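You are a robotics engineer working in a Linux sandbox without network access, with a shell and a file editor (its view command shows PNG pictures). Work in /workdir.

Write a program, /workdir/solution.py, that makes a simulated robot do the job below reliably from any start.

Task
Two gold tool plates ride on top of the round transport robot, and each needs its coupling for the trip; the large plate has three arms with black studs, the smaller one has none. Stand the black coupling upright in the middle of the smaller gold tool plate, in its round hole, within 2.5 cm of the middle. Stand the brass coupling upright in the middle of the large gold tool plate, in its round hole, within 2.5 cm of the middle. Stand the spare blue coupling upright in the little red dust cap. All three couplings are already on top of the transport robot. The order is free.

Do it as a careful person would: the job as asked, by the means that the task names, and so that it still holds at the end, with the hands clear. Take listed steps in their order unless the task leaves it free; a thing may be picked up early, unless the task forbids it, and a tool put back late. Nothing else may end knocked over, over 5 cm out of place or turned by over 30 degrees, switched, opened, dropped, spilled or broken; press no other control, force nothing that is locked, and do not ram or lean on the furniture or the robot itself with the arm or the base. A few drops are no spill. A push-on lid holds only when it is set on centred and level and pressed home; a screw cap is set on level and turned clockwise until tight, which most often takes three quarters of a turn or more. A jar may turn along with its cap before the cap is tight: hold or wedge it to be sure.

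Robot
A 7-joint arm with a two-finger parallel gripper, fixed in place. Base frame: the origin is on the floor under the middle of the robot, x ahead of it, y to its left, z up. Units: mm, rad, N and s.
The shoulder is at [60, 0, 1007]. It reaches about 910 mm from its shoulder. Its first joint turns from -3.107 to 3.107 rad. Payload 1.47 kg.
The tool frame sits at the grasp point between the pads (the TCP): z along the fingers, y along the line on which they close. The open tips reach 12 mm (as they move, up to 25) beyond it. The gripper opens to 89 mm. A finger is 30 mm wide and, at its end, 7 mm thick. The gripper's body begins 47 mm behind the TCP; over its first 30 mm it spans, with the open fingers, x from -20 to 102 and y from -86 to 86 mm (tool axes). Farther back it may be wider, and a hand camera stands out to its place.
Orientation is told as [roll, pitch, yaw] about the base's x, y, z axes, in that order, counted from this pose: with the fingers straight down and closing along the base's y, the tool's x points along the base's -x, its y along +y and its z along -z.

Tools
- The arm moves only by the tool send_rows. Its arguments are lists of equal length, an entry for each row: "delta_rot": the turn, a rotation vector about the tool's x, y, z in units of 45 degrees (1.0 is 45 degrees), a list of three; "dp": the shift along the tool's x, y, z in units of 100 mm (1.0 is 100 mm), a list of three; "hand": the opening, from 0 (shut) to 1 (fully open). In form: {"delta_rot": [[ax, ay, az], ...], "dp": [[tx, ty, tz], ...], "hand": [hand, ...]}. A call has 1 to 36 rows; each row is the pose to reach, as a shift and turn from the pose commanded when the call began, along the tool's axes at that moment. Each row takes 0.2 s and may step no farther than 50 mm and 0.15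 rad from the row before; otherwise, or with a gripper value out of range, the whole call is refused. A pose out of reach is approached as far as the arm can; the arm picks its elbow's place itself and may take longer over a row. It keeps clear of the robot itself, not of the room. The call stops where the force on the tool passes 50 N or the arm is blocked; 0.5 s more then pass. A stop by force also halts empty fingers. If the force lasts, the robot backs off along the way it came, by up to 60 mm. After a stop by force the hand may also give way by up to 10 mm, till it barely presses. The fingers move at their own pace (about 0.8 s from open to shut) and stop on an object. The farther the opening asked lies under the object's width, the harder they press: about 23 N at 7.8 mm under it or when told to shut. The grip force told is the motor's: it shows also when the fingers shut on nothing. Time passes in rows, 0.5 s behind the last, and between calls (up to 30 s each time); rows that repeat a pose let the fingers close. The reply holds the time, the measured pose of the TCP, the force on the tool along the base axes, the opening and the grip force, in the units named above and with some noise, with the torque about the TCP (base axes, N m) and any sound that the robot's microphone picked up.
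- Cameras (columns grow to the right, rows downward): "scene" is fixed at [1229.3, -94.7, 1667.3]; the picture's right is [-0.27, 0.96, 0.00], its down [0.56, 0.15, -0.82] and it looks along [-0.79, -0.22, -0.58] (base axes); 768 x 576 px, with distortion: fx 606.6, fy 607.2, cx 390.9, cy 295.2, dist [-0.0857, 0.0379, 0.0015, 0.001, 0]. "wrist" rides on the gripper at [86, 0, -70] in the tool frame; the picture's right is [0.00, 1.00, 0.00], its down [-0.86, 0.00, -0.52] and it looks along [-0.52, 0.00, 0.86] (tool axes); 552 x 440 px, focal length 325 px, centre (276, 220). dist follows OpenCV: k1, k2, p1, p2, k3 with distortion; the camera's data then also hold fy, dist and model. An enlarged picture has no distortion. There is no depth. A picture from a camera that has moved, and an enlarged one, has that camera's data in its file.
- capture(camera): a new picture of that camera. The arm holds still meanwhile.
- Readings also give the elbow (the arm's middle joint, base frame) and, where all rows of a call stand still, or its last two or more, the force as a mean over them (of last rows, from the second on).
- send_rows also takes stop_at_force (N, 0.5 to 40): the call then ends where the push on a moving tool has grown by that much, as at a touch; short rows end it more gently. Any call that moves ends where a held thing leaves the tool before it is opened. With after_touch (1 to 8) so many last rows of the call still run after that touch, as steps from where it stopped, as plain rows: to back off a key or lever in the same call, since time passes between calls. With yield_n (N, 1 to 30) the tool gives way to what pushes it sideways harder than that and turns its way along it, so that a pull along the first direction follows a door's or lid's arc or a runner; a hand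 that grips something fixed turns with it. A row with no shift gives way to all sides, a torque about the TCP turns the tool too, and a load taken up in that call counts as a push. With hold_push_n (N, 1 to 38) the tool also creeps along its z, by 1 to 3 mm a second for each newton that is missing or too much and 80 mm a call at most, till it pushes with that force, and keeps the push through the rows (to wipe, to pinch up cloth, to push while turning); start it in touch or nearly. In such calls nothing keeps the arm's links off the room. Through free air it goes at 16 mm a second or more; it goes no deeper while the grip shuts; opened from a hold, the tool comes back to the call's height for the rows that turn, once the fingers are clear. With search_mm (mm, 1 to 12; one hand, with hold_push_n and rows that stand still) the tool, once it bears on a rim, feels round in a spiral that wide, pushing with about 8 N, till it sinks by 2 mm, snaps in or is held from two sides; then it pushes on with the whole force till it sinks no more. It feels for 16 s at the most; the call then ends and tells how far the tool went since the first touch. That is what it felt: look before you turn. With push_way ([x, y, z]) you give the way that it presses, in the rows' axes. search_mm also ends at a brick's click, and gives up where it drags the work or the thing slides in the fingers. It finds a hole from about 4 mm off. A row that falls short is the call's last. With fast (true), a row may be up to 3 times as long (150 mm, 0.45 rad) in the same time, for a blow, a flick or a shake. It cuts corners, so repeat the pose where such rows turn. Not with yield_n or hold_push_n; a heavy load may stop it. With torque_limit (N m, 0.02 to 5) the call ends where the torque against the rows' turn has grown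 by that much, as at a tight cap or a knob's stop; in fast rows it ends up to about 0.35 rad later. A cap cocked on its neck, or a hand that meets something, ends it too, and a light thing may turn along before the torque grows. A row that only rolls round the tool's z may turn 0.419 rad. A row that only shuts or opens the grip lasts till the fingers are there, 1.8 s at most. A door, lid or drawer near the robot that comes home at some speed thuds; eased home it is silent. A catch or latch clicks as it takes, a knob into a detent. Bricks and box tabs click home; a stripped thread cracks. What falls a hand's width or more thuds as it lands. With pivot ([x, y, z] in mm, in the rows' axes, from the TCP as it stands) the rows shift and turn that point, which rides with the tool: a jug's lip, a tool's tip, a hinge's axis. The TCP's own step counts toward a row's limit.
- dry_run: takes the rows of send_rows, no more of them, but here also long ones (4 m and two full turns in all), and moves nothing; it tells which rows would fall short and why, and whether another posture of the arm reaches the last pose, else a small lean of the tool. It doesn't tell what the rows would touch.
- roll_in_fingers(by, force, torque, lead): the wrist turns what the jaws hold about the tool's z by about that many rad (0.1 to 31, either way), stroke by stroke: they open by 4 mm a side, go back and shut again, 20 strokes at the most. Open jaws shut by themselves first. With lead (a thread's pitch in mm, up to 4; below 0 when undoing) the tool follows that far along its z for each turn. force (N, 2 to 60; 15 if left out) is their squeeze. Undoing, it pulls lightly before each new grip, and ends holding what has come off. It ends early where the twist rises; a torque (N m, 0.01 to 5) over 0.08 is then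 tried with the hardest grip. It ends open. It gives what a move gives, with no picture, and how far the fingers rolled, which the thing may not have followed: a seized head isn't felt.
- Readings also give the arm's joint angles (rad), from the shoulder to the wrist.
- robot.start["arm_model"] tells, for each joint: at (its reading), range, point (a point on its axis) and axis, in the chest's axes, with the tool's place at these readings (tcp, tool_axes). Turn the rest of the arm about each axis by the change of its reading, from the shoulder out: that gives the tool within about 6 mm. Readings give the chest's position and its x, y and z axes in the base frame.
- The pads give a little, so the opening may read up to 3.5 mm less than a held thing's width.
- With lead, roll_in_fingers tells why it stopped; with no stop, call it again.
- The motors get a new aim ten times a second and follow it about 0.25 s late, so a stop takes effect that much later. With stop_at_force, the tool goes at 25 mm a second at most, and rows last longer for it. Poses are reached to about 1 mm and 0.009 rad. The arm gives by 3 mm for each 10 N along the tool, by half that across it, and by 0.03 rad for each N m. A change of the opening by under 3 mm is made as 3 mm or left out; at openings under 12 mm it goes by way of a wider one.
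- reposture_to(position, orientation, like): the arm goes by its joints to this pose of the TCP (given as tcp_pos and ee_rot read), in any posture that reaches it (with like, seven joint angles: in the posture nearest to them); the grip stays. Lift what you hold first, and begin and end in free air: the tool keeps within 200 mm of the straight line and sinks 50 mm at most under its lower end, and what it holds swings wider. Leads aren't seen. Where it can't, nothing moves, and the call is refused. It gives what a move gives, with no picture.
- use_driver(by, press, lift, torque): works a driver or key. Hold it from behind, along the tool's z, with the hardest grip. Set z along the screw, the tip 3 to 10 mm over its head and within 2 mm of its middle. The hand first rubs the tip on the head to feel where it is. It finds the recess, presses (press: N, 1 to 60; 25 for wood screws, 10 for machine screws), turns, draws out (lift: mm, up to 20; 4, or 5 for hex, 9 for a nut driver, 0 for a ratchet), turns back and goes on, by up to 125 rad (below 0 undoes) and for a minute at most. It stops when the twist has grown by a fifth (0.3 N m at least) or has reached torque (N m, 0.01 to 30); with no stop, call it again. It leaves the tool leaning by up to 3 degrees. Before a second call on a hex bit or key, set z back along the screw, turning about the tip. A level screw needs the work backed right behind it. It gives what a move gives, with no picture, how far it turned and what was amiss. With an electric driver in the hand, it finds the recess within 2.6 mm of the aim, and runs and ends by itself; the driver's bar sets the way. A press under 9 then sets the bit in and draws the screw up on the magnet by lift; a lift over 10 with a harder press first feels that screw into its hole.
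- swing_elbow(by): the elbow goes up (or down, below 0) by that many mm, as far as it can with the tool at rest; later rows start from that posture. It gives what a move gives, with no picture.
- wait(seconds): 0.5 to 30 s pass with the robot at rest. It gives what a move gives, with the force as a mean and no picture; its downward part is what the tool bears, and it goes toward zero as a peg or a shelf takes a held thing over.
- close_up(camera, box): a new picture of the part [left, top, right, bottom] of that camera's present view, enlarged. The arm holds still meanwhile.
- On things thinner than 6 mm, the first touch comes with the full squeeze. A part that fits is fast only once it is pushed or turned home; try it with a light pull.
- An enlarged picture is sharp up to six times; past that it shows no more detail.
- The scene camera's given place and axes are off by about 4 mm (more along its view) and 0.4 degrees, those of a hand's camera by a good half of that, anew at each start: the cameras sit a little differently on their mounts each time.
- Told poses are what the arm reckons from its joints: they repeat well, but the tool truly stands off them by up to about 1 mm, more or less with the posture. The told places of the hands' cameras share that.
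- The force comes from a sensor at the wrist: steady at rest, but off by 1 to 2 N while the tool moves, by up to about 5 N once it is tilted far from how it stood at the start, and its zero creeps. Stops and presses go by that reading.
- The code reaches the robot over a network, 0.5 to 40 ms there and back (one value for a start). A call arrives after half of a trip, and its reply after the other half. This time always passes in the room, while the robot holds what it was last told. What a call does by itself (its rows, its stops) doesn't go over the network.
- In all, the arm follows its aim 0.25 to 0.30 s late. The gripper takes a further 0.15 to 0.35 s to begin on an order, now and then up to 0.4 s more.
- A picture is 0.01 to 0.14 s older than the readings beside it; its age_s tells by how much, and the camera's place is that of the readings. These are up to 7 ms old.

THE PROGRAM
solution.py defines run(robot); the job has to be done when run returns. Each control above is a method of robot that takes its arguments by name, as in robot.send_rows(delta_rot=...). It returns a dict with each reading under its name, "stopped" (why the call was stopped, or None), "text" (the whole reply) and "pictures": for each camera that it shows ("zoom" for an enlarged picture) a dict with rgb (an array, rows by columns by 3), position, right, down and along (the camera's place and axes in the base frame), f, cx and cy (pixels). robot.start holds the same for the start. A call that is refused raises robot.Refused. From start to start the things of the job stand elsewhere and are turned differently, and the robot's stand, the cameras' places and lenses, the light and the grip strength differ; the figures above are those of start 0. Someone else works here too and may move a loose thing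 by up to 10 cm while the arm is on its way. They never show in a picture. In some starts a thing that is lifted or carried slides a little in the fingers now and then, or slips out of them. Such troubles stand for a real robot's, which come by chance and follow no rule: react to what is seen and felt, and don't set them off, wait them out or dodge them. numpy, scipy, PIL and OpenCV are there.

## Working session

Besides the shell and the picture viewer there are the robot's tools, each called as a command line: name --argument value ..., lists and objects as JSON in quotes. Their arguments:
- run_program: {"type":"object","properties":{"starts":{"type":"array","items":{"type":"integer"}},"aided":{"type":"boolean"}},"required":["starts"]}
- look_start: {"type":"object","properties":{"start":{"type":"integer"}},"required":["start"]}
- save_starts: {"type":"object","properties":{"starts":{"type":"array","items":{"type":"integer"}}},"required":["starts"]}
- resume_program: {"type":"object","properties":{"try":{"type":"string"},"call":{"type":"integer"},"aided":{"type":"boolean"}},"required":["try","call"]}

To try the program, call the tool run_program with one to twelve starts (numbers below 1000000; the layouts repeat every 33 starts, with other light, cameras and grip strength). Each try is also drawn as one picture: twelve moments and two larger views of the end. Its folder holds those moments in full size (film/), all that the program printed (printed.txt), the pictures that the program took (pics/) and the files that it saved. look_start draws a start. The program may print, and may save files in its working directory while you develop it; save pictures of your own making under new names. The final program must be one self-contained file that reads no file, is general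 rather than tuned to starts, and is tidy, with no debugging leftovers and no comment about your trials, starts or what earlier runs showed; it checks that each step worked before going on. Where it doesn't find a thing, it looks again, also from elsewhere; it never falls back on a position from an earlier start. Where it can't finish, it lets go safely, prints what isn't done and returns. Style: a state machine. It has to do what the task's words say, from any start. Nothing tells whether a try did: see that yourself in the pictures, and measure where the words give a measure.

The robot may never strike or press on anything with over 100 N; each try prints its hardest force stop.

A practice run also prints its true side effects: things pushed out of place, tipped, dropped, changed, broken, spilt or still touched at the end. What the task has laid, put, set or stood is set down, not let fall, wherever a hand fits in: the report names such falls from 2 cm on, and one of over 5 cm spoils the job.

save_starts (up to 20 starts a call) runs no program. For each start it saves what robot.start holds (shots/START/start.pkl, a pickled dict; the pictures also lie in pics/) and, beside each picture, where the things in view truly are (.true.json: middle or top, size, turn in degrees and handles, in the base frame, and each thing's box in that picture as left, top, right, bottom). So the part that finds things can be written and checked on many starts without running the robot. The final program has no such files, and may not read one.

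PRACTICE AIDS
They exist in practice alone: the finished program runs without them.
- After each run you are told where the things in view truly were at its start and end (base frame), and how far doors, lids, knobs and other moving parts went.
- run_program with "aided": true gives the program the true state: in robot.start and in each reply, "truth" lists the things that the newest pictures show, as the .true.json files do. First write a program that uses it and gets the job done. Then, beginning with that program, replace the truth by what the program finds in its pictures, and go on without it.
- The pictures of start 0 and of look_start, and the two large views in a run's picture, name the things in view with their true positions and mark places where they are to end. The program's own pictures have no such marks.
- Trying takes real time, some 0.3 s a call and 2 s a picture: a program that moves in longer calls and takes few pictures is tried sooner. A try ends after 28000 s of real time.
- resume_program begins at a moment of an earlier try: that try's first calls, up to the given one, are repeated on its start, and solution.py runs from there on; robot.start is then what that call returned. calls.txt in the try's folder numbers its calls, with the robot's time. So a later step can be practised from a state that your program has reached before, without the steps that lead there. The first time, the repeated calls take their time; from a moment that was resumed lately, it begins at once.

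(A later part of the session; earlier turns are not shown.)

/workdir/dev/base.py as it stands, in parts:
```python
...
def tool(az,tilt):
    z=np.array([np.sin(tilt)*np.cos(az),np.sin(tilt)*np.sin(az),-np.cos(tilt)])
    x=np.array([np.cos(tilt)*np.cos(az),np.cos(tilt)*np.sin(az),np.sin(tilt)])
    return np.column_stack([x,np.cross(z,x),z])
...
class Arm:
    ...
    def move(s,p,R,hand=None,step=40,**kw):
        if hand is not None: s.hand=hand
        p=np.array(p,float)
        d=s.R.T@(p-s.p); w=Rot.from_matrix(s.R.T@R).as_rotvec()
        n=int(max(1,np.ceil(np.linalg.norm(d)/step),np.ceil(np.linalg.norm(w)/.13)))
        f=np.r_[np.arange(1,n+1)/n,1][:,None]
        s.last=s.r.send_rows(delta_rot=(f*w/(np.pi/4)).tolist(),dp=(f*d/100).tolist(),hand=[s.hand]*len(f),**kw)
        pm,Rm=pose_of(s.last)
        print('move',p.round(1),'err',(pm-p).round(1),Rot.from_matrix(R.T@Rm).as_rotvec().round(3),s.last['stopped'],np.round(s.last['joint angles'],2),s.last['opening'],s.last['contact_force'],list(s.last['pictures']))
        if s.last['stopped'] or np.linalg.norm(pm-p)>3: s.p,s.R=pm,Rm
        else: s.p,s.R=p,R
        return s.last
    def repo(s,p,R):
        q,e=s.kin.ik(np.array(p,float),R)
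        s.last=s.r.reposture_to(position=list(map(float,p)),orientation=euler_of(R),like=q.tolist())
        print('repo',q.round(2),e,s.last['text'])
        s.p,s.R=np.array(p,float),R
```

```bash
cd /workdir; ls runs/004_start0 runs/004_start0/pics | head -30; head -32 runs/004_start0/printed.txt; python3 - <<'E'
import pickle,cv2,numpy as np
o=pickle.load(open('runs/004_start0/ex1.pkl','rb'))
for i,x in enumerate(o): print(i,x['tag'],x['pic']['rgb'].shape,round(x['pic']['f']),end='; ')
def mont(idx,name,cols,w):
    ims=[]
    for i in idx:
        im=o[i]['pic']['rgb']; im=cv2.resize(im,(w,int(w*.78)),interpolation=cv2.INTER_AREA).copy(); cv2.putText(im,str(i),(5,25),0,.8,(255,0,0),2); ims.append(im)
    while len(ims)%cols: ims.append(ims[0]*0)
    cv2.imwrite(name,np.vstack([np.hstack(ims[k:k+cols]) for k in range(0,len(ims),cols)])[...,::-1])
mont([8,10,12,18,20,24],'v/a.jpg',3,600)
mont([28,30,32,34,36,38,40,42],'v/b.jpg',4,400)
mont([43,47,49,51,55,57,44,48],'v/c.jpg',4,480)
E
```

```text
runs/004_start0:
calls.txt
ex1.pkl
film
film.png
pics
printed.txt
solution.py

runs/004_start0/pics:
000_scene.json
000_scene.png
000_wrist.json
000_wrist.png
001_zoom.json
001_zoom.png
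002_zoom.json
002_zoom.png
003_zoom.json
003_zoom.png
004_zoom.json
004_zoom.png
005_zoom.json
005_zoom.png
006_zoom.json
006_zoom.png
008_wrist.json
008_wrist.png
011_wrist.json
011_wrist.png
repo [-0.58 -0.22 -0.    1.53  0.03  1.43 -0.08] 0 time_s: 3.5
tcp_pos: [449.6, -250.9, 1269.6]
ee_rot: [-0.002, 0.4, 2.639]
contact_force: [0.0, 0.0, -0.2]
torque: [0.01, -0.01, 0.01]
opening: 88.8
finger_force: 0.1
joint angles: [-0.574, -0.223, -0.012, 1.532, 0.031, 1.433, -0.082]
elbow: [48.0, 7.0, 1303.9]
chest position: [-0.1, -0.0, 1007.0]
chest axes: [[1.0, 0.0, 0.0], [0.0, 1.0, 0.0], [0.0, 0.0, 1.0]]
move [ 716.6 -274.5 1150. ] err [-0.1  1.1 -0.6] [-0.    -0.001  0.002] None [-0.45  0.24  0.06  1.65 -0.04  0.35  0.03] 88.8 [0.0, -0.2, -0.1] []
move [ 674.7 -257.  1150. ] err [ 0.1 -0.1 -0.2] [-0.     0.     0.001] None [-0.32  0.13 -0.09  2.1  -0.04 -0.39  0.04] 88.8 [0.2, -0.5, -0.2] []
move [ 683.8 -331.2 1150. ] err [-0.2 -0.1  0. ] [-0.  0.  0.] None [-1.63  1.18  1.66  1.55 -0.54  0.58 -0.69] 88.8 [-0.2, -0.5, 0.7] []
move [ 733.9 -211.3 1150. ] err [-0.4 -0.1  0.1] [0.004 0.004 0.004] None [ 0.86  1.02 -1.55  1.58  0.21  0.51  0.89] 88.8 [0.2, -0.4, -0.6] []
move [ 730.6 -280.4 1169.5] err [ 0.2 -0.6  0.1] [-0.002  0.    -0.003] None [ 0.12  0.5  -0.75  1.22  0.48  0.86 -0.24] 88.8 [0.1, -0.3, -0.4] []
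move [ 519.2 -492.7 1150. ] err [-0.6 -0.3  0.4] [ 0.002  0.002 -0.001] None [ 0.11  0.2  -0.99  1.8   0.43  0.34 -0.3 ] 88.8 [0.1, -0.4, -0.3] []
move [ 488.2 -459.5 1150. ] err [ 0.1 -0.3  0.3] [-0.003 -0.005  0.001] None [-0.22  0.01 -0.6   2.24 -0.   -0.4   0.01] 88.8 [0.1, -0.6, -0.5] []
move [ 465.9 -530.9 1150. ] err [-0.4  0.2  0.4] [0.001 0.003 0.001] None [-2.21  1.14  1.7   1.73 -0.5   0.52 -0.69] 88.8 [-0.3, -0.3, 0.3] []
move [ 560.9 -442.3 1150. ] err [-0.3  0.1  0.6] [0.002 0.001 0.002] None [-1.26  0.36  0.96  1.64 -1.57  1.2   1.73] 88.8 [0.5, -0.7, -0.7] []
move [ 529.5 -503.9 1169.5] err [-0.7 -0.3  0.3] [0.002 0.002 0.001] None [-1.76  0.56  1.32  1.42 -0.81  0.92  0.42] 88.8 [0.2, 0.0, -0.7] []
move [ 329.  -464.2 1153.3] err [-0.5 -0.3 -0.2] [-0.001  0.005  0.003] None [-2.79  0.58  2.08  1.9  -0.75  1.05  0.5 ] 88.8 [0.3, -0.3, -0.5] []
move [ 292.5 -401.2 1150. ] err [-0.5  0.1  0. ] [-0.001  0.002 -0.   ] None [-3.04  1.22  2.26  2.58 -1.9   0.79  1.2 ] 88.8 [0.1, -0.6, -0.6] []
move [ 385.  -319.4 1153.3] err [0.4 0.2 0.7] [ 0.001 -0.002  0.002] None [-2.52  0.96  2.33  2.09 -1.    1.35  0.7 ] 88.8 [0.1, 0.0, -0.6] []
move [ 333.1 -268.4 1150. ] err [-0.6  0.3 -0.3] [0.002 0.003 0.001] None [-2.78  1.62  2.45  2.81 -1.75  1.1   1.03] 88.8 [0.3, -0.8, -0.2] []
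move [ 495.1 -186.1 1153.3] err [-0.   0.3  0.7] [ 0.002 -0.002 -0.   ] None [-2.07  0.96  2.28  2.04 -1.04  1.36  0.71] 88.8 [0.0, 0.2, -0.2] []
move [ 428.2 -157.5 1150. ] err [-0.5 -0.3 -0.2] [0.001 0.003 0.001] None [-2.51  1.44  2.41  2.76 -1.75  0.91  1.09] 88.8 [0.1, -0.7, 0.1] []
move [ 570.4 -186.  1150. ] err [ 0.5  0.  -0.1] [ 0.003 -0.001 -0.002] None [-1.82  0.85  2.06  1.85 -1.07  1.28  0.65] 88.8 [0.1, -0.2, -0.3] []
move [ 502.  -161.1 1150. ] err [-0.7  0.5 -0.1] [-0.001  0.001  0.   ] None [-2.33  1.19  2.25  2.57 -1.91  0.78  1.22] 88.8 [-0.1, -0.5, -0.1] []
move [ 640. -250. 1250.] err [-0.5 -0.3  0.8] [0.003 0.    0.003] None [-0.95  0.48  1.23  1.2  -1.35  1.6   1.36] 88.8 [0.2, -0.7, -0.7] []
move [ 640. -250. 1250.] err [-0.5  0.  -0.2] [0.004 0.001 0.001] None [-0.95  0.48  1.24  1.2  -1.35  1.6   1.36] 88.8 [0.2, -0.3, -0.6] []
move [ 640. -250. 1250.] err [-0.5  0.  -0.2] [0.004 0.001 0.001] None [-0.95  0.48  1.24  1.2  -1.35  1.6   1.36] 48.9 [0.2, -0.4, -0.5] []
0 scene black coupling (576, 768, 3) 3626; 1 scene tool plate (576, 768, 3) 2129; 2 scene brass coupling (576, 768, 3) 3606; 3 scene large tool plate (576, 768, 3) 2126; 4 scene blue coupling (576, 768, 3) 3633; 5 scene dust cap (576, 768, 3) 3609; 6 first (440, 552, 3) 325; 7 wrist tool plate (440, 552, 3) 325; 8 zoom tool plate (440, 552, 3) 357; 9 wrist tool plate (440, 552, 3) 325; 10 zoom tool plate (440, 552, 3) 420; 11 wrist tool plate (440, 552, 3) 325; 12 zoom tool plate (440, 552, 3) 420; 13 wrist tool plate (440, 552, 3) 325; 14 zoom tool plate (440, 552, 3) 420; 15 wrist tool plate (440, 552, 3) 325; 16 zoom tool plate (440, 552, 3) 420; 17 wrist large tool plate (440, 552, 3) 325; 18 zoom large tool plate (440, 552, 3) 357; 19 wrist large tool plate (440, 552, 3) 325; 20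 zoom large tool plate (440, 552, 3) 420; 21 wrist large tool plate (440, 552, 3) 325; 22 zoom large tool plate (440, 552, 3) 420; 23 wrist large tool plate (440, 552, 3) 325; 24 zoom large tool plate (440, 552, 3) 420; 25 wrist large tool plate (440, 552, 3) 325; 26 zoom large tool plate (440, 552, 3) 420; 27 wrist brass coupling (440, 552, 3) 325; 28 zoom brass coupling (440, 552, 3) 1187; 29 wrist brass coupling (440, 552, 3) 325; 30 zoom brass coupling (440, 552, 3) 1187; 31 wrist blue coupling (440, 552, 3) 325; 32 zoom blue coupling (440, 552, 3) 1190; 33 wrist blue coupling (440, 552, 3) 325; 34 zoom blue coupling (440, 552, 3) 1190; 35 wrist black coupling (440, 552, 3) 325; 36 zoom black coupling (440, 552, 3) 1187; 37 wrist black coupling (440, 552, 3) 325; 38 zoom black coupling (440, 552, 3) 1190; 39 wrist dust cap (440, 552, 3) 325; 40 zoom dust cap (440, 552, 3) 1187; 41 wrist dust cap (440, 552, 3) 325; 42 zoom dust cap (440, 552, 3) 1187; 43 hand (576, 768, 3) 1323; 44 hand (440, 552, 3) 325; 45 hand (576, 768, 3) 1323; 46 hand (440, 552, 3) 325; 47 hand (576, 768, 3) 1323; 48 hand (440, 552, 3) 325; 49 hand (576, 768, 3) 1323; 50 hand (440, 552, 3) 325; 51 hand (576, 768, 3) 1323; 52 hand (440, 552, 3) 325; 53 hand (576, 768, 3) 1323; 54 hand (440, 552, 3) 325; 55 hand (576, 768, 3) 1323; 56 hand (440, 552, 3) 325; 57 hand (576, 768, 3) 1323; 58 hand (440, 552, 3) 325; 
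```

View /workdir/v/a.jpg

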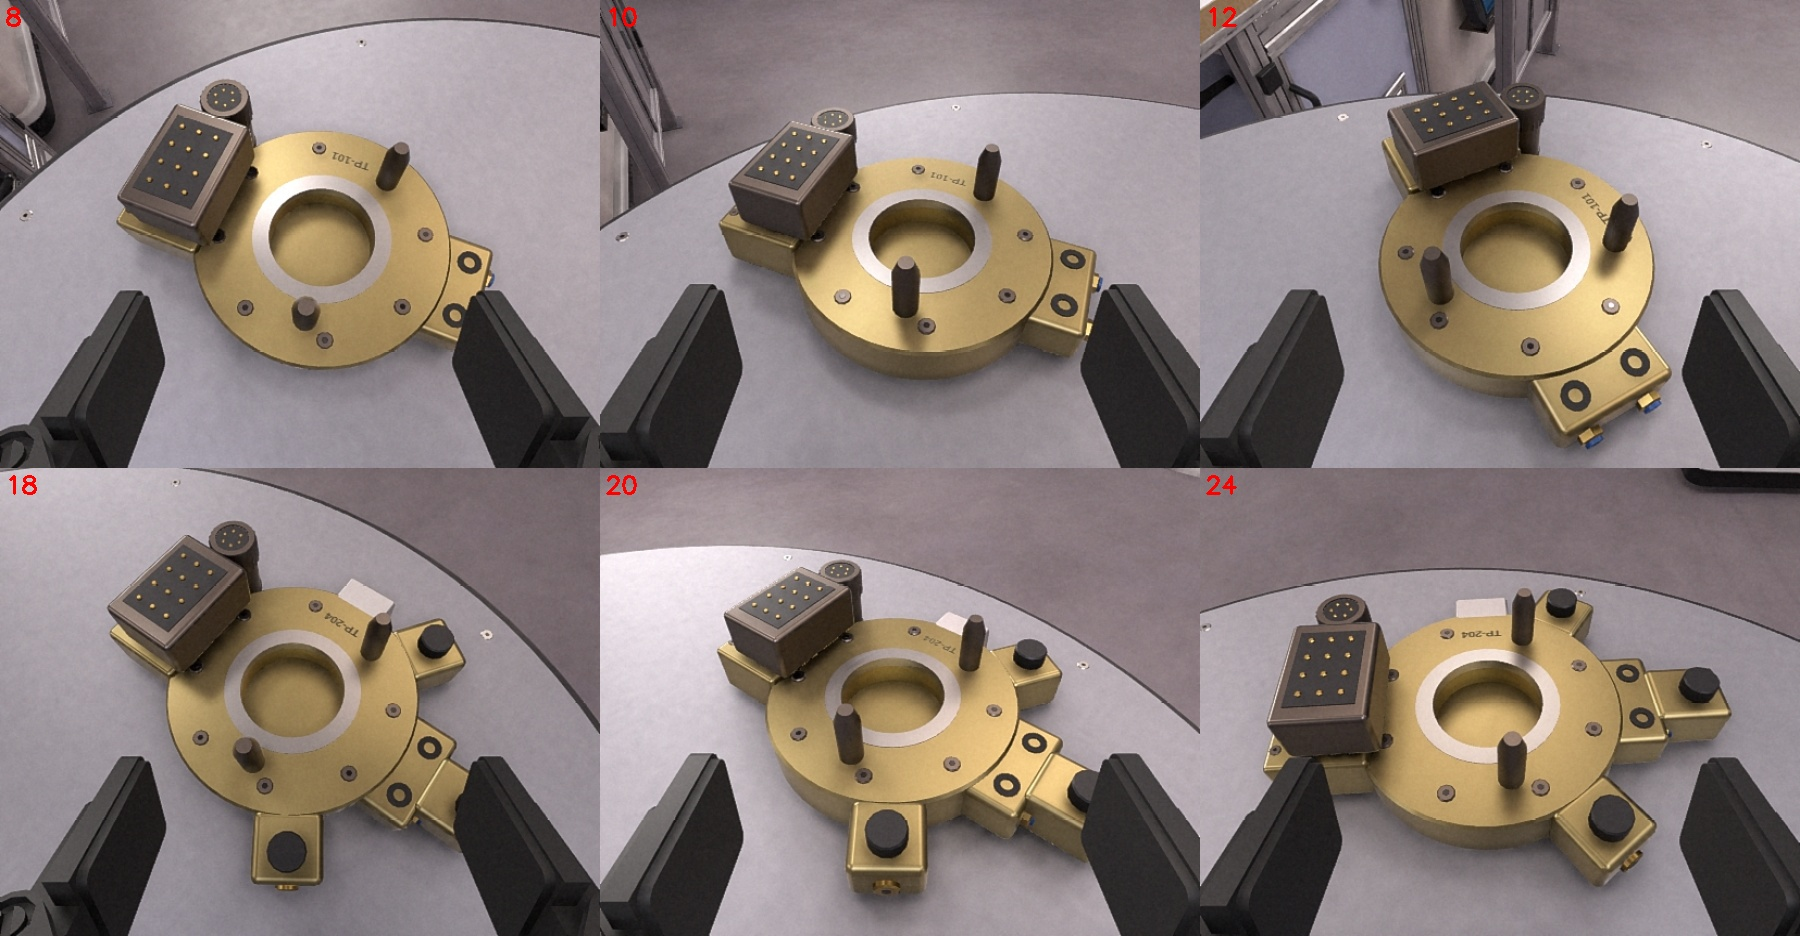

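View /workdir/v/b.jpg

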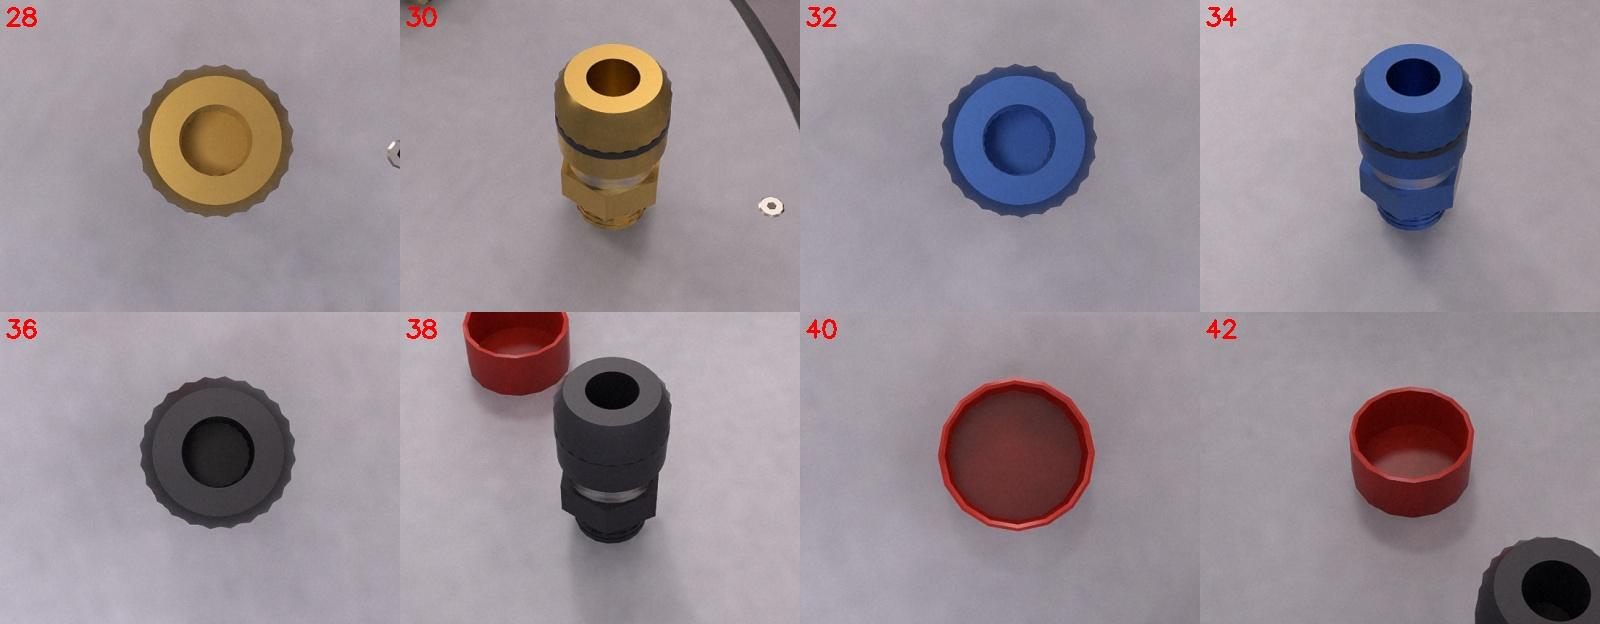

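View /workdir/v/c.jpg

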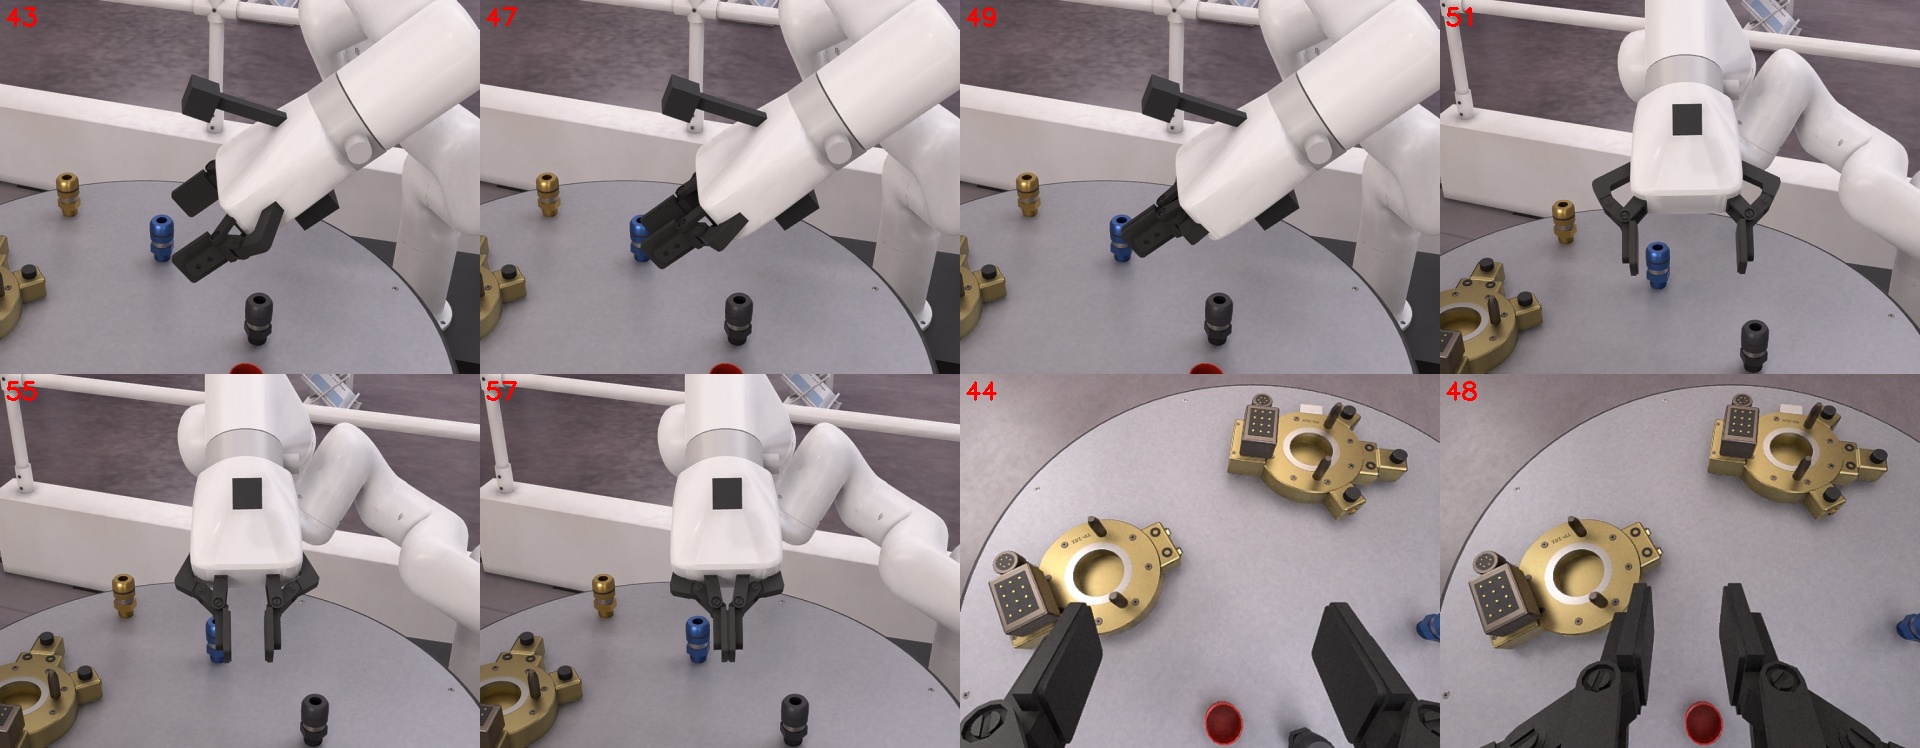

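```bash
cd /workdir; cat > dev/m1.py <<'E'
import pickle,cv2,numpy as np
o=pickle.load(open('runs/004_start0/ex1.pkl','rb'))
def proj(p,X):
    d=X-p['position']; z=d@p['along']
    return np.stack([p['cx']+p['f']*(d@p['right'])/z,p['cy']+p['f']*(d@p['down'])/z],-1)
def ortho(p,c,yaw,z,half=125,s=3):
    g=np.arange(-half*s,half*s+1)/s; x,y=np.meshgrid(g,-g)
    C,S=np.cos(yaw),np.sin(yaw)
    X=np.stack([c[0]+C*x-S*y,c[1]+S*x+C*y,0*x+z],-1)
    u=proj(p,X).astype(np.float32)
    return cv2.remap(p['rgb'],u[...,0],u[...,1],cv2.INTER_LINEAR)
if __name__=='__main__':
  for name,idx,c,yaw in (('s',[8,10,12,14,16],(774,-307),45),('l',[18,20,22,24,26],(566,-543),7)):
    zs=np.arange(1040,1106,.5); cost=[]
    for z in zs:
        G=np.array([cv2.cvtColor(ortho(o[i]['pic'],c,np.radians(yaw),z,s=2),7).astype(np.float32) for i in idx])
        G=np.array([(lambda d:d/np.sqrt(cv2.GaussianBlur(d*d,(0,0),4)+9))(cv2.GaussianBlur(g,(0,0),.8)-cv2.GaussianBlur(g,(0,0),4)) for g in G])
        cost.append(cv2.GaussianBlur(G.mean(0)**2,(0,0),4))
    cost=np.array(cost); Z=zs[cost.argmax(0)]; Z[cost.max(0)<.45]=0
    np.set_printoptions(linewidth=250)
    v,n=np.unique(Z,return_counts=True); print([(float(a-1040),int(b)) for a,b in zip(v,n) if b>250])
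E
python3 dev/m1.py
```

```text
[(-1040.0, 237242), (24.0, 252), (26.5, 312), (28.0, 282), (28.5, 521), (29.0, 630), (29.5, 621), (30.0, 722), (30.5, 769), (31.0, 495), (31.5, 533), (32.0, 734), (32.5, 549), (33.0, 489), (33.5, 408), (60.0, 253), (61.5, 301), (62.0, 571), (62.5, 884), (63.0, 654), (63.5, 386), (64.5, 286)]
[(-1040.0, 229636), (24.5, 285), (26.0, 545), (26.5, 406), (27.0, 616), (27.5, 815), (28.0, 702), (28.5, 716), (29.0, 1047), (29.5, 1141), (30.0, 668), (30.5, 487), (31.0, 512), (31.5, 656), (32.0, 941), (32.5, 992), (33.0, 656), (33.5, 603), (34.0, 440), (34.5, 263), (56.5, 348), (57.0, 303), (59.5, 504), (60.0, 332), (60.5, 263), (61.0, 296), (62.5, 255), (63.0, 751), (63.5, 386), (64.5, 315), (65.5, 514)]
```

```bash
cd /workdir; cat > dev/m2.py <<'E'
import sys; sys.path.insert(0,'dev')
from m1 import *
from scipy.optimize import least_squares
from scipy.spatial.transform import Rotation as Rot
obs=[]
def add(i,off,sc,**pts):
    for n,(u,v) in pts.items(): obs.append((i,n,np.array([(u-off[0]+.5)/sc[0]-.5,(v-off[1]+.5)/sc[1]-.5])))
a=(600/552,468/440); b=(400/552,312/440)
add(8,(0,0),a,S1=(319,148),S2=(425,234),S3=(402,306),S4=(325,340),S5=(245,307),A=(402,148),B=(306,303),C=(224,96),P1=(469,262),M1=(176,106),M2=(250,128),M3=(198,222),M4=(119,196))
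add(10,(600,0),a,S1=(918,169),S2=(1025,235),S3=(1007,295),S4=(926,325),S5=(842,296),A=(993,148),B=(906,262),C=(832,119),P1=(1072,259),P2=(1064,305),M1=(788,122),M2=(854,138),M3=(797,203),M4=(729,181))
add(12,(1200,0),a,S1=(1578,183),S2=(1610,306),S3=(1530,346),S4=(1439,320),S5=(1406,252),A=(1630,200),B=(1432,252),C=(1523,94),P1=(1634,362),P2=(1575,395),M1=(1488,82),M2=(1518,117),M3=(1412,154),M4=(1388,116))
add(18,(0,468),a,lS1=(315,605),lS2=(393,710),lS3=(348,773),lS4=(264,785),lS5=(201,737),lA=(384,619),lB=(245,744),lC=(232,538),lP1=(429,748),lP2=(399,795),lT1=(436,638),lT3=(286,853))
add(20,(600,468),a,lS1=(914,630),lS2=(994,710),lS3=(952,763),lS4=(863,775),lS5=(798,734),lA=(976,619),lB=(846,709),lC=(840,570),lP1=(1034,743),lP2=(1006,785),lT1=(1030,650),lT3=(887,828))
add(24,(1200,468),a,lS1=(1447,633),lS2=(1578,665),lS3=(1593,728),lS4=(1541,787),lS5=(1446,792),lA=(1524,593),lB=(1514,738),lC=(1342,609),lP1=(1627,673),lP2=(1642,718),lT1=(1562,599),lT2=(1699,681),lT3=(1612,814))
add(28,(0,0),b,br=(216,140)); add(30,(400,0),b,br=(613,77)); add(32,(800,0),b,bl=(1019,141)); add(34,(1200,0),b,bl=(1413,77))
add(36,(0,312),b,bk=(218,452)); add(38,(400,312),b,bk=(612,390)); add(40,(800,312),b,cp=(1017,454)); add(42,(1200,312),b,cp=(1412,434))
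fix=dict(br=(348,-497,1095),bl=(412,-346,1095),bk=(530,-201,1095),cp=(606,-199,1058))
names=sorted({n for _,n,_ in obs})
def corr(p,c):
    M=np.column_stack([p['right'],p['down'],p['along']]); q=dict(p); q['position']=p['position']+M@c[:3]
    M=M@Rot.from_rotvec(c[3:]).as_matrix(); q['right'],q['down'],q['along']=M.T; return q
def res(x):
    P=dict(zip(names,x[6:].reshape(-1,3))); r=[]
    for i,n,u in obs:
        p=o[i]['pic']; r+=list((proj(corr(p,x[:6]),P[n])-u)*400/p['f'])
    for n in fix: r+=list((P[n]-fix[n])*2)
    return np.r_[r,x[:3]/2.5,x[3:6]/.004]
x0=np.r_[np.zeros(6),np.concatenate([fix.get(n,(566,-543,1070) if n[0]=='l' else (774,-307,1070)) for n in names])]
s=least_squares(res,x0,loss='soft_l1'); cal=s.x[:6]; P=dict(zip(names,s.x[6:].reshape(-1,3)))
if __name__=='__main__':
  print(cal,np.abs(s.fun).mean())
  for n in names:
    c,y=((566,-543),7) if n[0]=='l' else ((774,-307),45); y=np.radians(y); d=P[n][:2]-c
    print(n,P[n].round(1),np.round([d[0]*np.cos(y)+d[1]*np.sin(y),-d[0]*np.sin(y)+d[1]*np.cos(y)],1))
E
python3 dev/m2.py
```

```text
[-3.00047904e+00  3.51970429e+00  3.40806941e-01  1.29816315e-03
  1.30397718e-03  1.87745286e-04] 0.45210856160925283
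A [ 790.3 -354.6 1100.5] [-22.2 -45.2]
B [ 738.4 -282.8 1100. ] [-8.1 42.3]
C [ 857.4 -287.1 1095. ] [ 73.  -44.9]
M1 [ 862.7 -262.7 1094.5] [ 94.1 -31.4]
M2 [ 829.8 -291.8 1099.8] [ 50.2 -28.7]
M3 [ 792.3 -251.1 1097.3] [52.5 26.6]
M4 [ 817.9 -223.7 1099. ] [89.9 27.9]
P1 [ 731.4 -372.  1065.8] [-76.  -15.8]
P2 [ 710.3 -351.1 1065.8] [-76.2  13.9]
S1 [ 825.1 -328.6 1067.1] [ 20.9 -51.4]
S2 [ 753.7 -358.  1067.5] [-50.4 -21.7]
S3 [ 724.2 -328.6 1067.9] [-50.5  19.9]
S4 [ 724.  -287.1 1068. ] [-21.3  49.4]
S5 [ 753.8 -257.5 1067.1] [20.7 49.3]
bk [ 529.9 -201.3 1095. ] [-97.9 247.4]
bl [ 411.7 -346.1 1095. ] [-283.8  228.5]
br [ 347.9 -496.9 1095. ] [-435.6  167. ]
cp [ 605.9 -199.5 1057.8] [-42.8 194.9]
lA [ 558.9 -589.3 1099.9] [-12.7 -45.1]
lB [ 561.6 -500.  1100.8] [ 0.9 43.2]
lC [ 650.8 -575.9 1096.7] [ 80.2 -42.9]
lP1 [ 501.6 -566.2 1065.4] [-66.8 -15.1]
lP2 [ 497.9 -536.5 1065.7] [-66.8  14.8]
lS1 [ 601.8 -589.5 1068.2] [ 29.9 -50.5]
lS2 [ 527.9 -569.3 1067.1] [-41.  -21.5]
lS3 [ 523.1 -527.5 1068.1] [-40.7  20.7]
lS4 [ 548.7 -494.7 1068.2] [-11.3  50.1]
lS5 [ 590.  -490.1 1067.6] [30.2 49.6]
lT1 [ 536.5 -615.1 1074.6] [-38.1 -67.9]
lT2 [ 505.5 -496.3 1144.6] [-54.4  53.7]
lT3 [ 519.7 -480.2 1076.2] [-38.3  68. ]
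```

```bash
cd /workdir; cat > dev/m3.py <<'E'
from m2 import *
def grid(im,half=125,s=3):
    im=im.copy()
    for g in range(-120,121,20):
        k=(g+half)*s
        im[k,:]=im[k,:]*.6+np.array([0,100,100])*1.0; im[:,k]=im[:,k]*.6+np.array([0,100,100])
        cv2.putText(im,str(g),(k+2,12),0,.4,(255,0,0),1); cv2.putText(im,str(-g),(2,k-2),0,.4,(255,0,0),1)
    return im
cs=(774.6,-307.8); y=np.radians(7); cl=(566+9.5*np.cos(y)+.4*np.sin(y),-543+9.5*np.sin(y)-.4*np.cos(y))
A=[grid(ortho(corr(o[i]['pic'],cal),c,np.radians(yaw),z))[90:660] for i,c,yaw,z in ((16,cs,45,1067.5),(16,cs,45,1099),(26,cl,7,1067.5),(24,cl,7,1067.5))]
cv2.imwrite('v/a.jpg',np.vstack([np.hstack(A[:2]),np.hstack(A[2:])])[...,::-1])
E
python3 dev/m3.py
```

```text
(no output)
```

View /workdir/v/a.jpg

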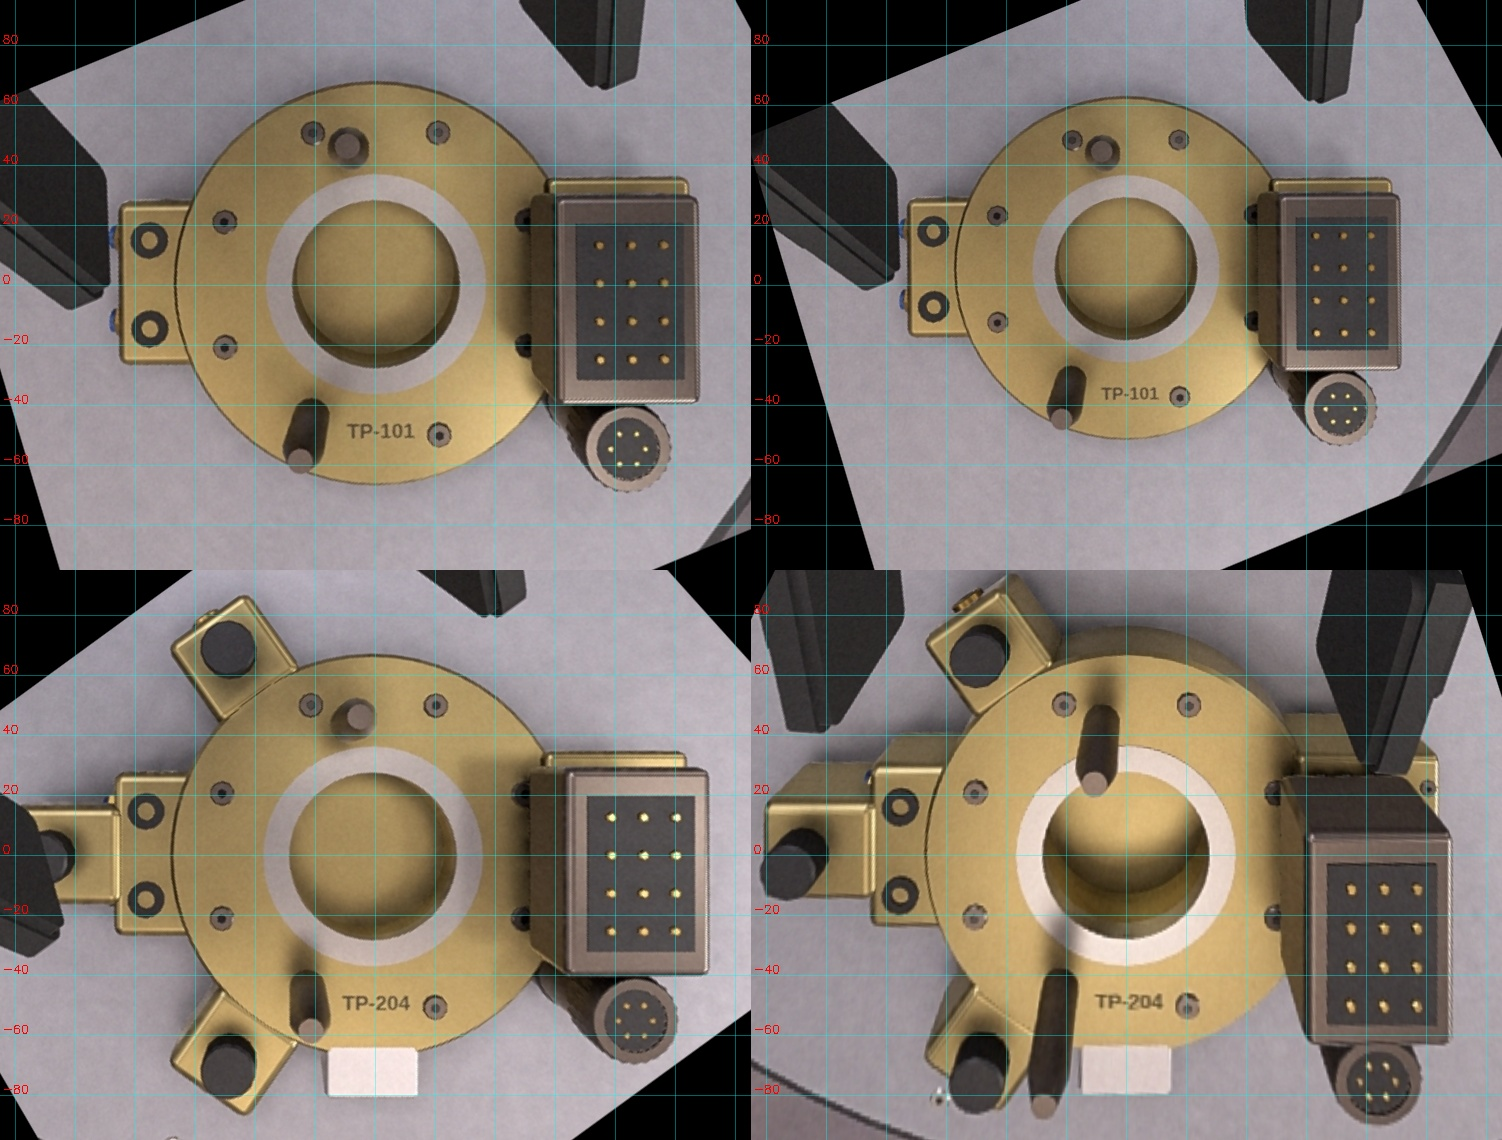

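```bash
cd /workdir; cat > dev/ex2.py <<'E'
def run(robot):
    a=Arm(robot); T={t['name']:np.array(t.get('centre',t.get('top'))) for t in robot.start['truth']}
    out=[]
    def snap(tag,cam,box=None):
        r=robot.capture(camera=cam) if box is None else robot.close_up(camera=cam,box=box)
        p=list(r['pictures'].values())[0]
        out.append(dict(tag=tag,pic=p,tcp=a.last['tcp_pos'],rot=a.last['ee_rot'],opening=a.last['opening'],truth=r.get('truth')))
        for t in r.get('truth',[]):
            if t['name']=='black coupling': print('   ',tag,t)
        return p
    def proj(p,X):
        d=np.array(X)-p['position']; z=d@p['along']
        return np.array([p['cx']+p['f']*(d@p['right'])/z,p['cy']+p['f']*(d@p['down'])/z])
    def box(p,X,h):
        u=proj(p,X); H,W=p['rgb'].shape[:2]; w=h*W/H
        l=np.clip(u[0]-w,0,W-2*w);t=np.clip(u[1]-h,0,H-2*h)
        return [int(l),int(t),int(l+2*w),int(t+2*h)]
    sc=robot.start['pictures']['scene']
    a.repo([450,-250,1270],tool(-.5,.4))
    X=T['black coupling']; az=np.arctan2(X[1],X[0]-60); R=tool(az,.87)
    G=np.array([X[0],X[1],1088.])-8*R[:,2]
    a.move(G+[0,0,70],R,hand=.6); snap('above','wrist')
    a.move(G,R); snap('at','wrist')
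    a.move(G,R,hand=0); print(a.last['text']); snap('shut','wrist'); snap('shut','scene',box(sc,G,60))
    a.move(G+[0,0,70],R); print(a.last['text']); snap('lift','wrist');snap('lift','wrist',[176,160,376,320])
    P=np.array([640,-330,1250.]); v=P-sc['position']; v/=np.linalg.norm(v)
    def fr(y,z):
        z=z-(z@y)*y; z/=np.linalg.norm(z); return np.column_stack([np.cross(y,z),y,z])
    a.move(P,tool(-1.,1.2))
    R1=fr(v,np.array([.4,-1,-.2]))
    if R1[2,0]<0: R1=fr(-v,np.array([.4,-1,-.2]))
    a.move(P,R1); snap('side','scene',box(sc,P-90*a.R[:,2],130)); snap('side','scene',box(sc,P,50)); snap('side','wrist')
    a.move(P,tool(0,1.))
    z=np.array([0,0,-1.]); z-=(z@v)*v; z/=np.linalg.norm(z); R2=np.column_stack([-v,np.cross(z,-v),z])
    a.move(P,R2); snap('top','scene',box(sc,P-50*a.R[:,2],100))
    a.repo(G+[0,0,90],R); snap('back','wrist')
    a.move(G+[0,0,10],R); a.move(G+[0,0,-6],R,step=3,stop_at_force=3); print(a.last['text']); snap('down','wrist')
    a.move(a.p,a.R,hand=.5); snap('open','wrist'); a.move(a.p+[0,0,70],R); snap('up','wrist')
    a.move(P,R2)
    for h in (.45,.6,1):
        a.move(P,R2,hand=h);a.last=robot.wait(seconds=.5); snap('top','scene',box(sc,P-50*a.R[:,2],100)); snap('top','wrist')
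    pickle.dump(out,open('ex2.pkl','wb'))
E
cat dev/base.py dev/ex2.py > solution.py
```

```text
(no output)
```

run_program --starts '[0]' --aided true

```text
start 0: the program ran to its end; ended at 35 s after 41 calls; force stops 0; side effects: none; picture: runs/005_start0/film.png
truly, at the start (base frame, mm): black coupling middle [530.0, -201.0, 1067.0], turned -119.0 degrees; tool plate middle [780.0, -301.0, 1070.0], turned 45.0 degrees; brass coupling middle [348.0, -497.0, 1067.0], turned -37.0 degrees; large tool plate middle [566.0, -543.0, 1070.0], turned 7.0 degrees; blue coupling middle [412.0, -346.0, 1067.0], turned -87.0 degrees; dust cap top [606.0, -199.0, 1044.0], turned 71.0 degrees
truly, at the end (base frame, mm): black coupling middle [530.0, -201.0, 1067.0], turned -124.0 degrees; tool plate middle [780.0, -301.0, 1070.0], turned 45.0 degrees; brass coupling middle [348.0, -497.0, 1067.0], turned -37.0 degrees; large tool plate middle [566.0, -543.0, 1070.0], turned 7.0 degrees; blue coupling middle [412.0, -346.0, 1067.0], turned -87.0 degrees; dust cap top [606.0, -199.0, 1044.0], turned 71.0 degrees; dust cap middle [606.0, -199.0, 1049.0], turned 71.0 degrees
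truly, parts that move: transport robot stop button slides from 0 (shut) to 8 (open) mm: 0 at the start, 0 to 0 on the way, 0 at the end
sition: [-0.1, -0.0, 1007.0]
chest axes: [[1.0, 0.0, 0.0], [0.0, 1.0, 0.0], [0.0, 0.0, 1.0]]
stopped in row 6: the force on the tool changed by as much as was asked; the commanded pose now lies on the row's line, as far along as the tool got
    down {'name': 'black coupling', 'centre': [530.0, -201.0, 1068.0], 'size': [30.0, 31.0, 55.0], 'yaw': -124.0, 'tilt': 0, 'foot_top_z': [1040.0, 1095.0]}
move [ 524.8 -198.9 1093.5] err [ 0.   0.  -0.1] [0. 0. 0.] None [-0.39 -0.41 -0.01  2.5  -0.01  0.18  0.01] 44.8 [0.1, -0.4, -0.3] []
    open {'name': 'black coupling', 'centre': [530.0, -201.0, 1067.0], 'size': [30.0, 31.0, 55.0], 'yaw': -124.0, 'tilt': 0, 'foot_top_z': [1040.0, 1095.0]}
move [ 524.8 -198.9 1163.5] err [-0.5  0.5  0.7] [ 0.     0.001 -0.003] None [-0.39 -0.46 -0.01  2.33 -0.01  0.4   0.01] 44.8 [0.1, -0.3, -0.1] []
    up {'name': 'black coupling', 'centre': [530.0, -201.0, 1067.0], 'size': [30.0, 31.0, 55.0], 'yaw': -124.0, 'tilt': 0, 'foot_top_z': [1040.0, 1095.0]}
move [ 640. -330. 1250.] err [-7.9 10.  -6.2] [-0.035  0.017  0.04 ] None [-0.6   0.7  -0.4   0.41  0.82  1.72 -0.94] 44.8 [-0.3, -0.5, 0.1] []
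move [ 640. -330. 1250.] err [-8.8  8.8 -6.4] [-0.035  0.017  0.04 ] None [-0.61  0.72 -0.39  0.38  0.82  1.73 -0.93] 39.6 [0.0, 0.0, 0.2] []
    top {'name': 'black coupling', 'centre': [530.0, -201.0, 1067.0], 'size': [30.0, 31.0, 55.0], 'yaw': -124.0, 'tilt': 0, 'foot_top_z': [1040.0, 1095.0]}
    top {'name': 'black coupling', 'centre': [530.0, -201.0, 1067.0], 'size': [30.0, 31.0, 55.0], 'yaw': -124.0, 'tilt': 0, 'foot_top_z': [1040.0, 1095.0]}
move [ 640. -330. 1250.] err [-8.8  8.8 -6.4] [-0.035  0.017  0.04 ] None [-0.61  0.72 -0.39  0.38  0.82  1.73 -0.93] 53.6 [0.0, 0.0, 0.1] []
    top {'name': 'black coupling', 'centre': [530.0, -201.0, 1067.0], 'size': [30.0, 31.0, 55.0], 'yaw': -124.0, 'tilt': 0, 'foot_top_z': [1040.0, 1095.0]}
    top {'name': 'black coupling', 'centre': [530.0, -201.0, 1067.0], 'size': [30.0, 31.0, 55.0], 'yaw': -124.0, 'tilt': 0, 'foot_top_z': [1040.0, 1095.0]}
move [ 640. -330. 1250.] err [-8.8  8.8 -6.4] [-0.035  0.017  0.04 ] None [-0.61  0.72 -0.39  0.38  0.82  1.73 -0.93] 88.8 [-0.1, 0.1, 0.2] []
    top {'name': 'black coupling', 'centre': [530.0, -201.0, 1067.0], 'size': [30.0, 31.0, 55.0], 'yaw': -124.0, 'tilt': 0, 'foot_top_z': [1040.0, 1095.0]}
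    top {'name': 'black coupling', 'centre': [530.0, -201.0, 1067.0], 'size': [30.0, 31.0, 55.0], 'yaw': -124.0, 'tilt': 0, 'foot_top_z': [1040.0, 1095.0]}
```

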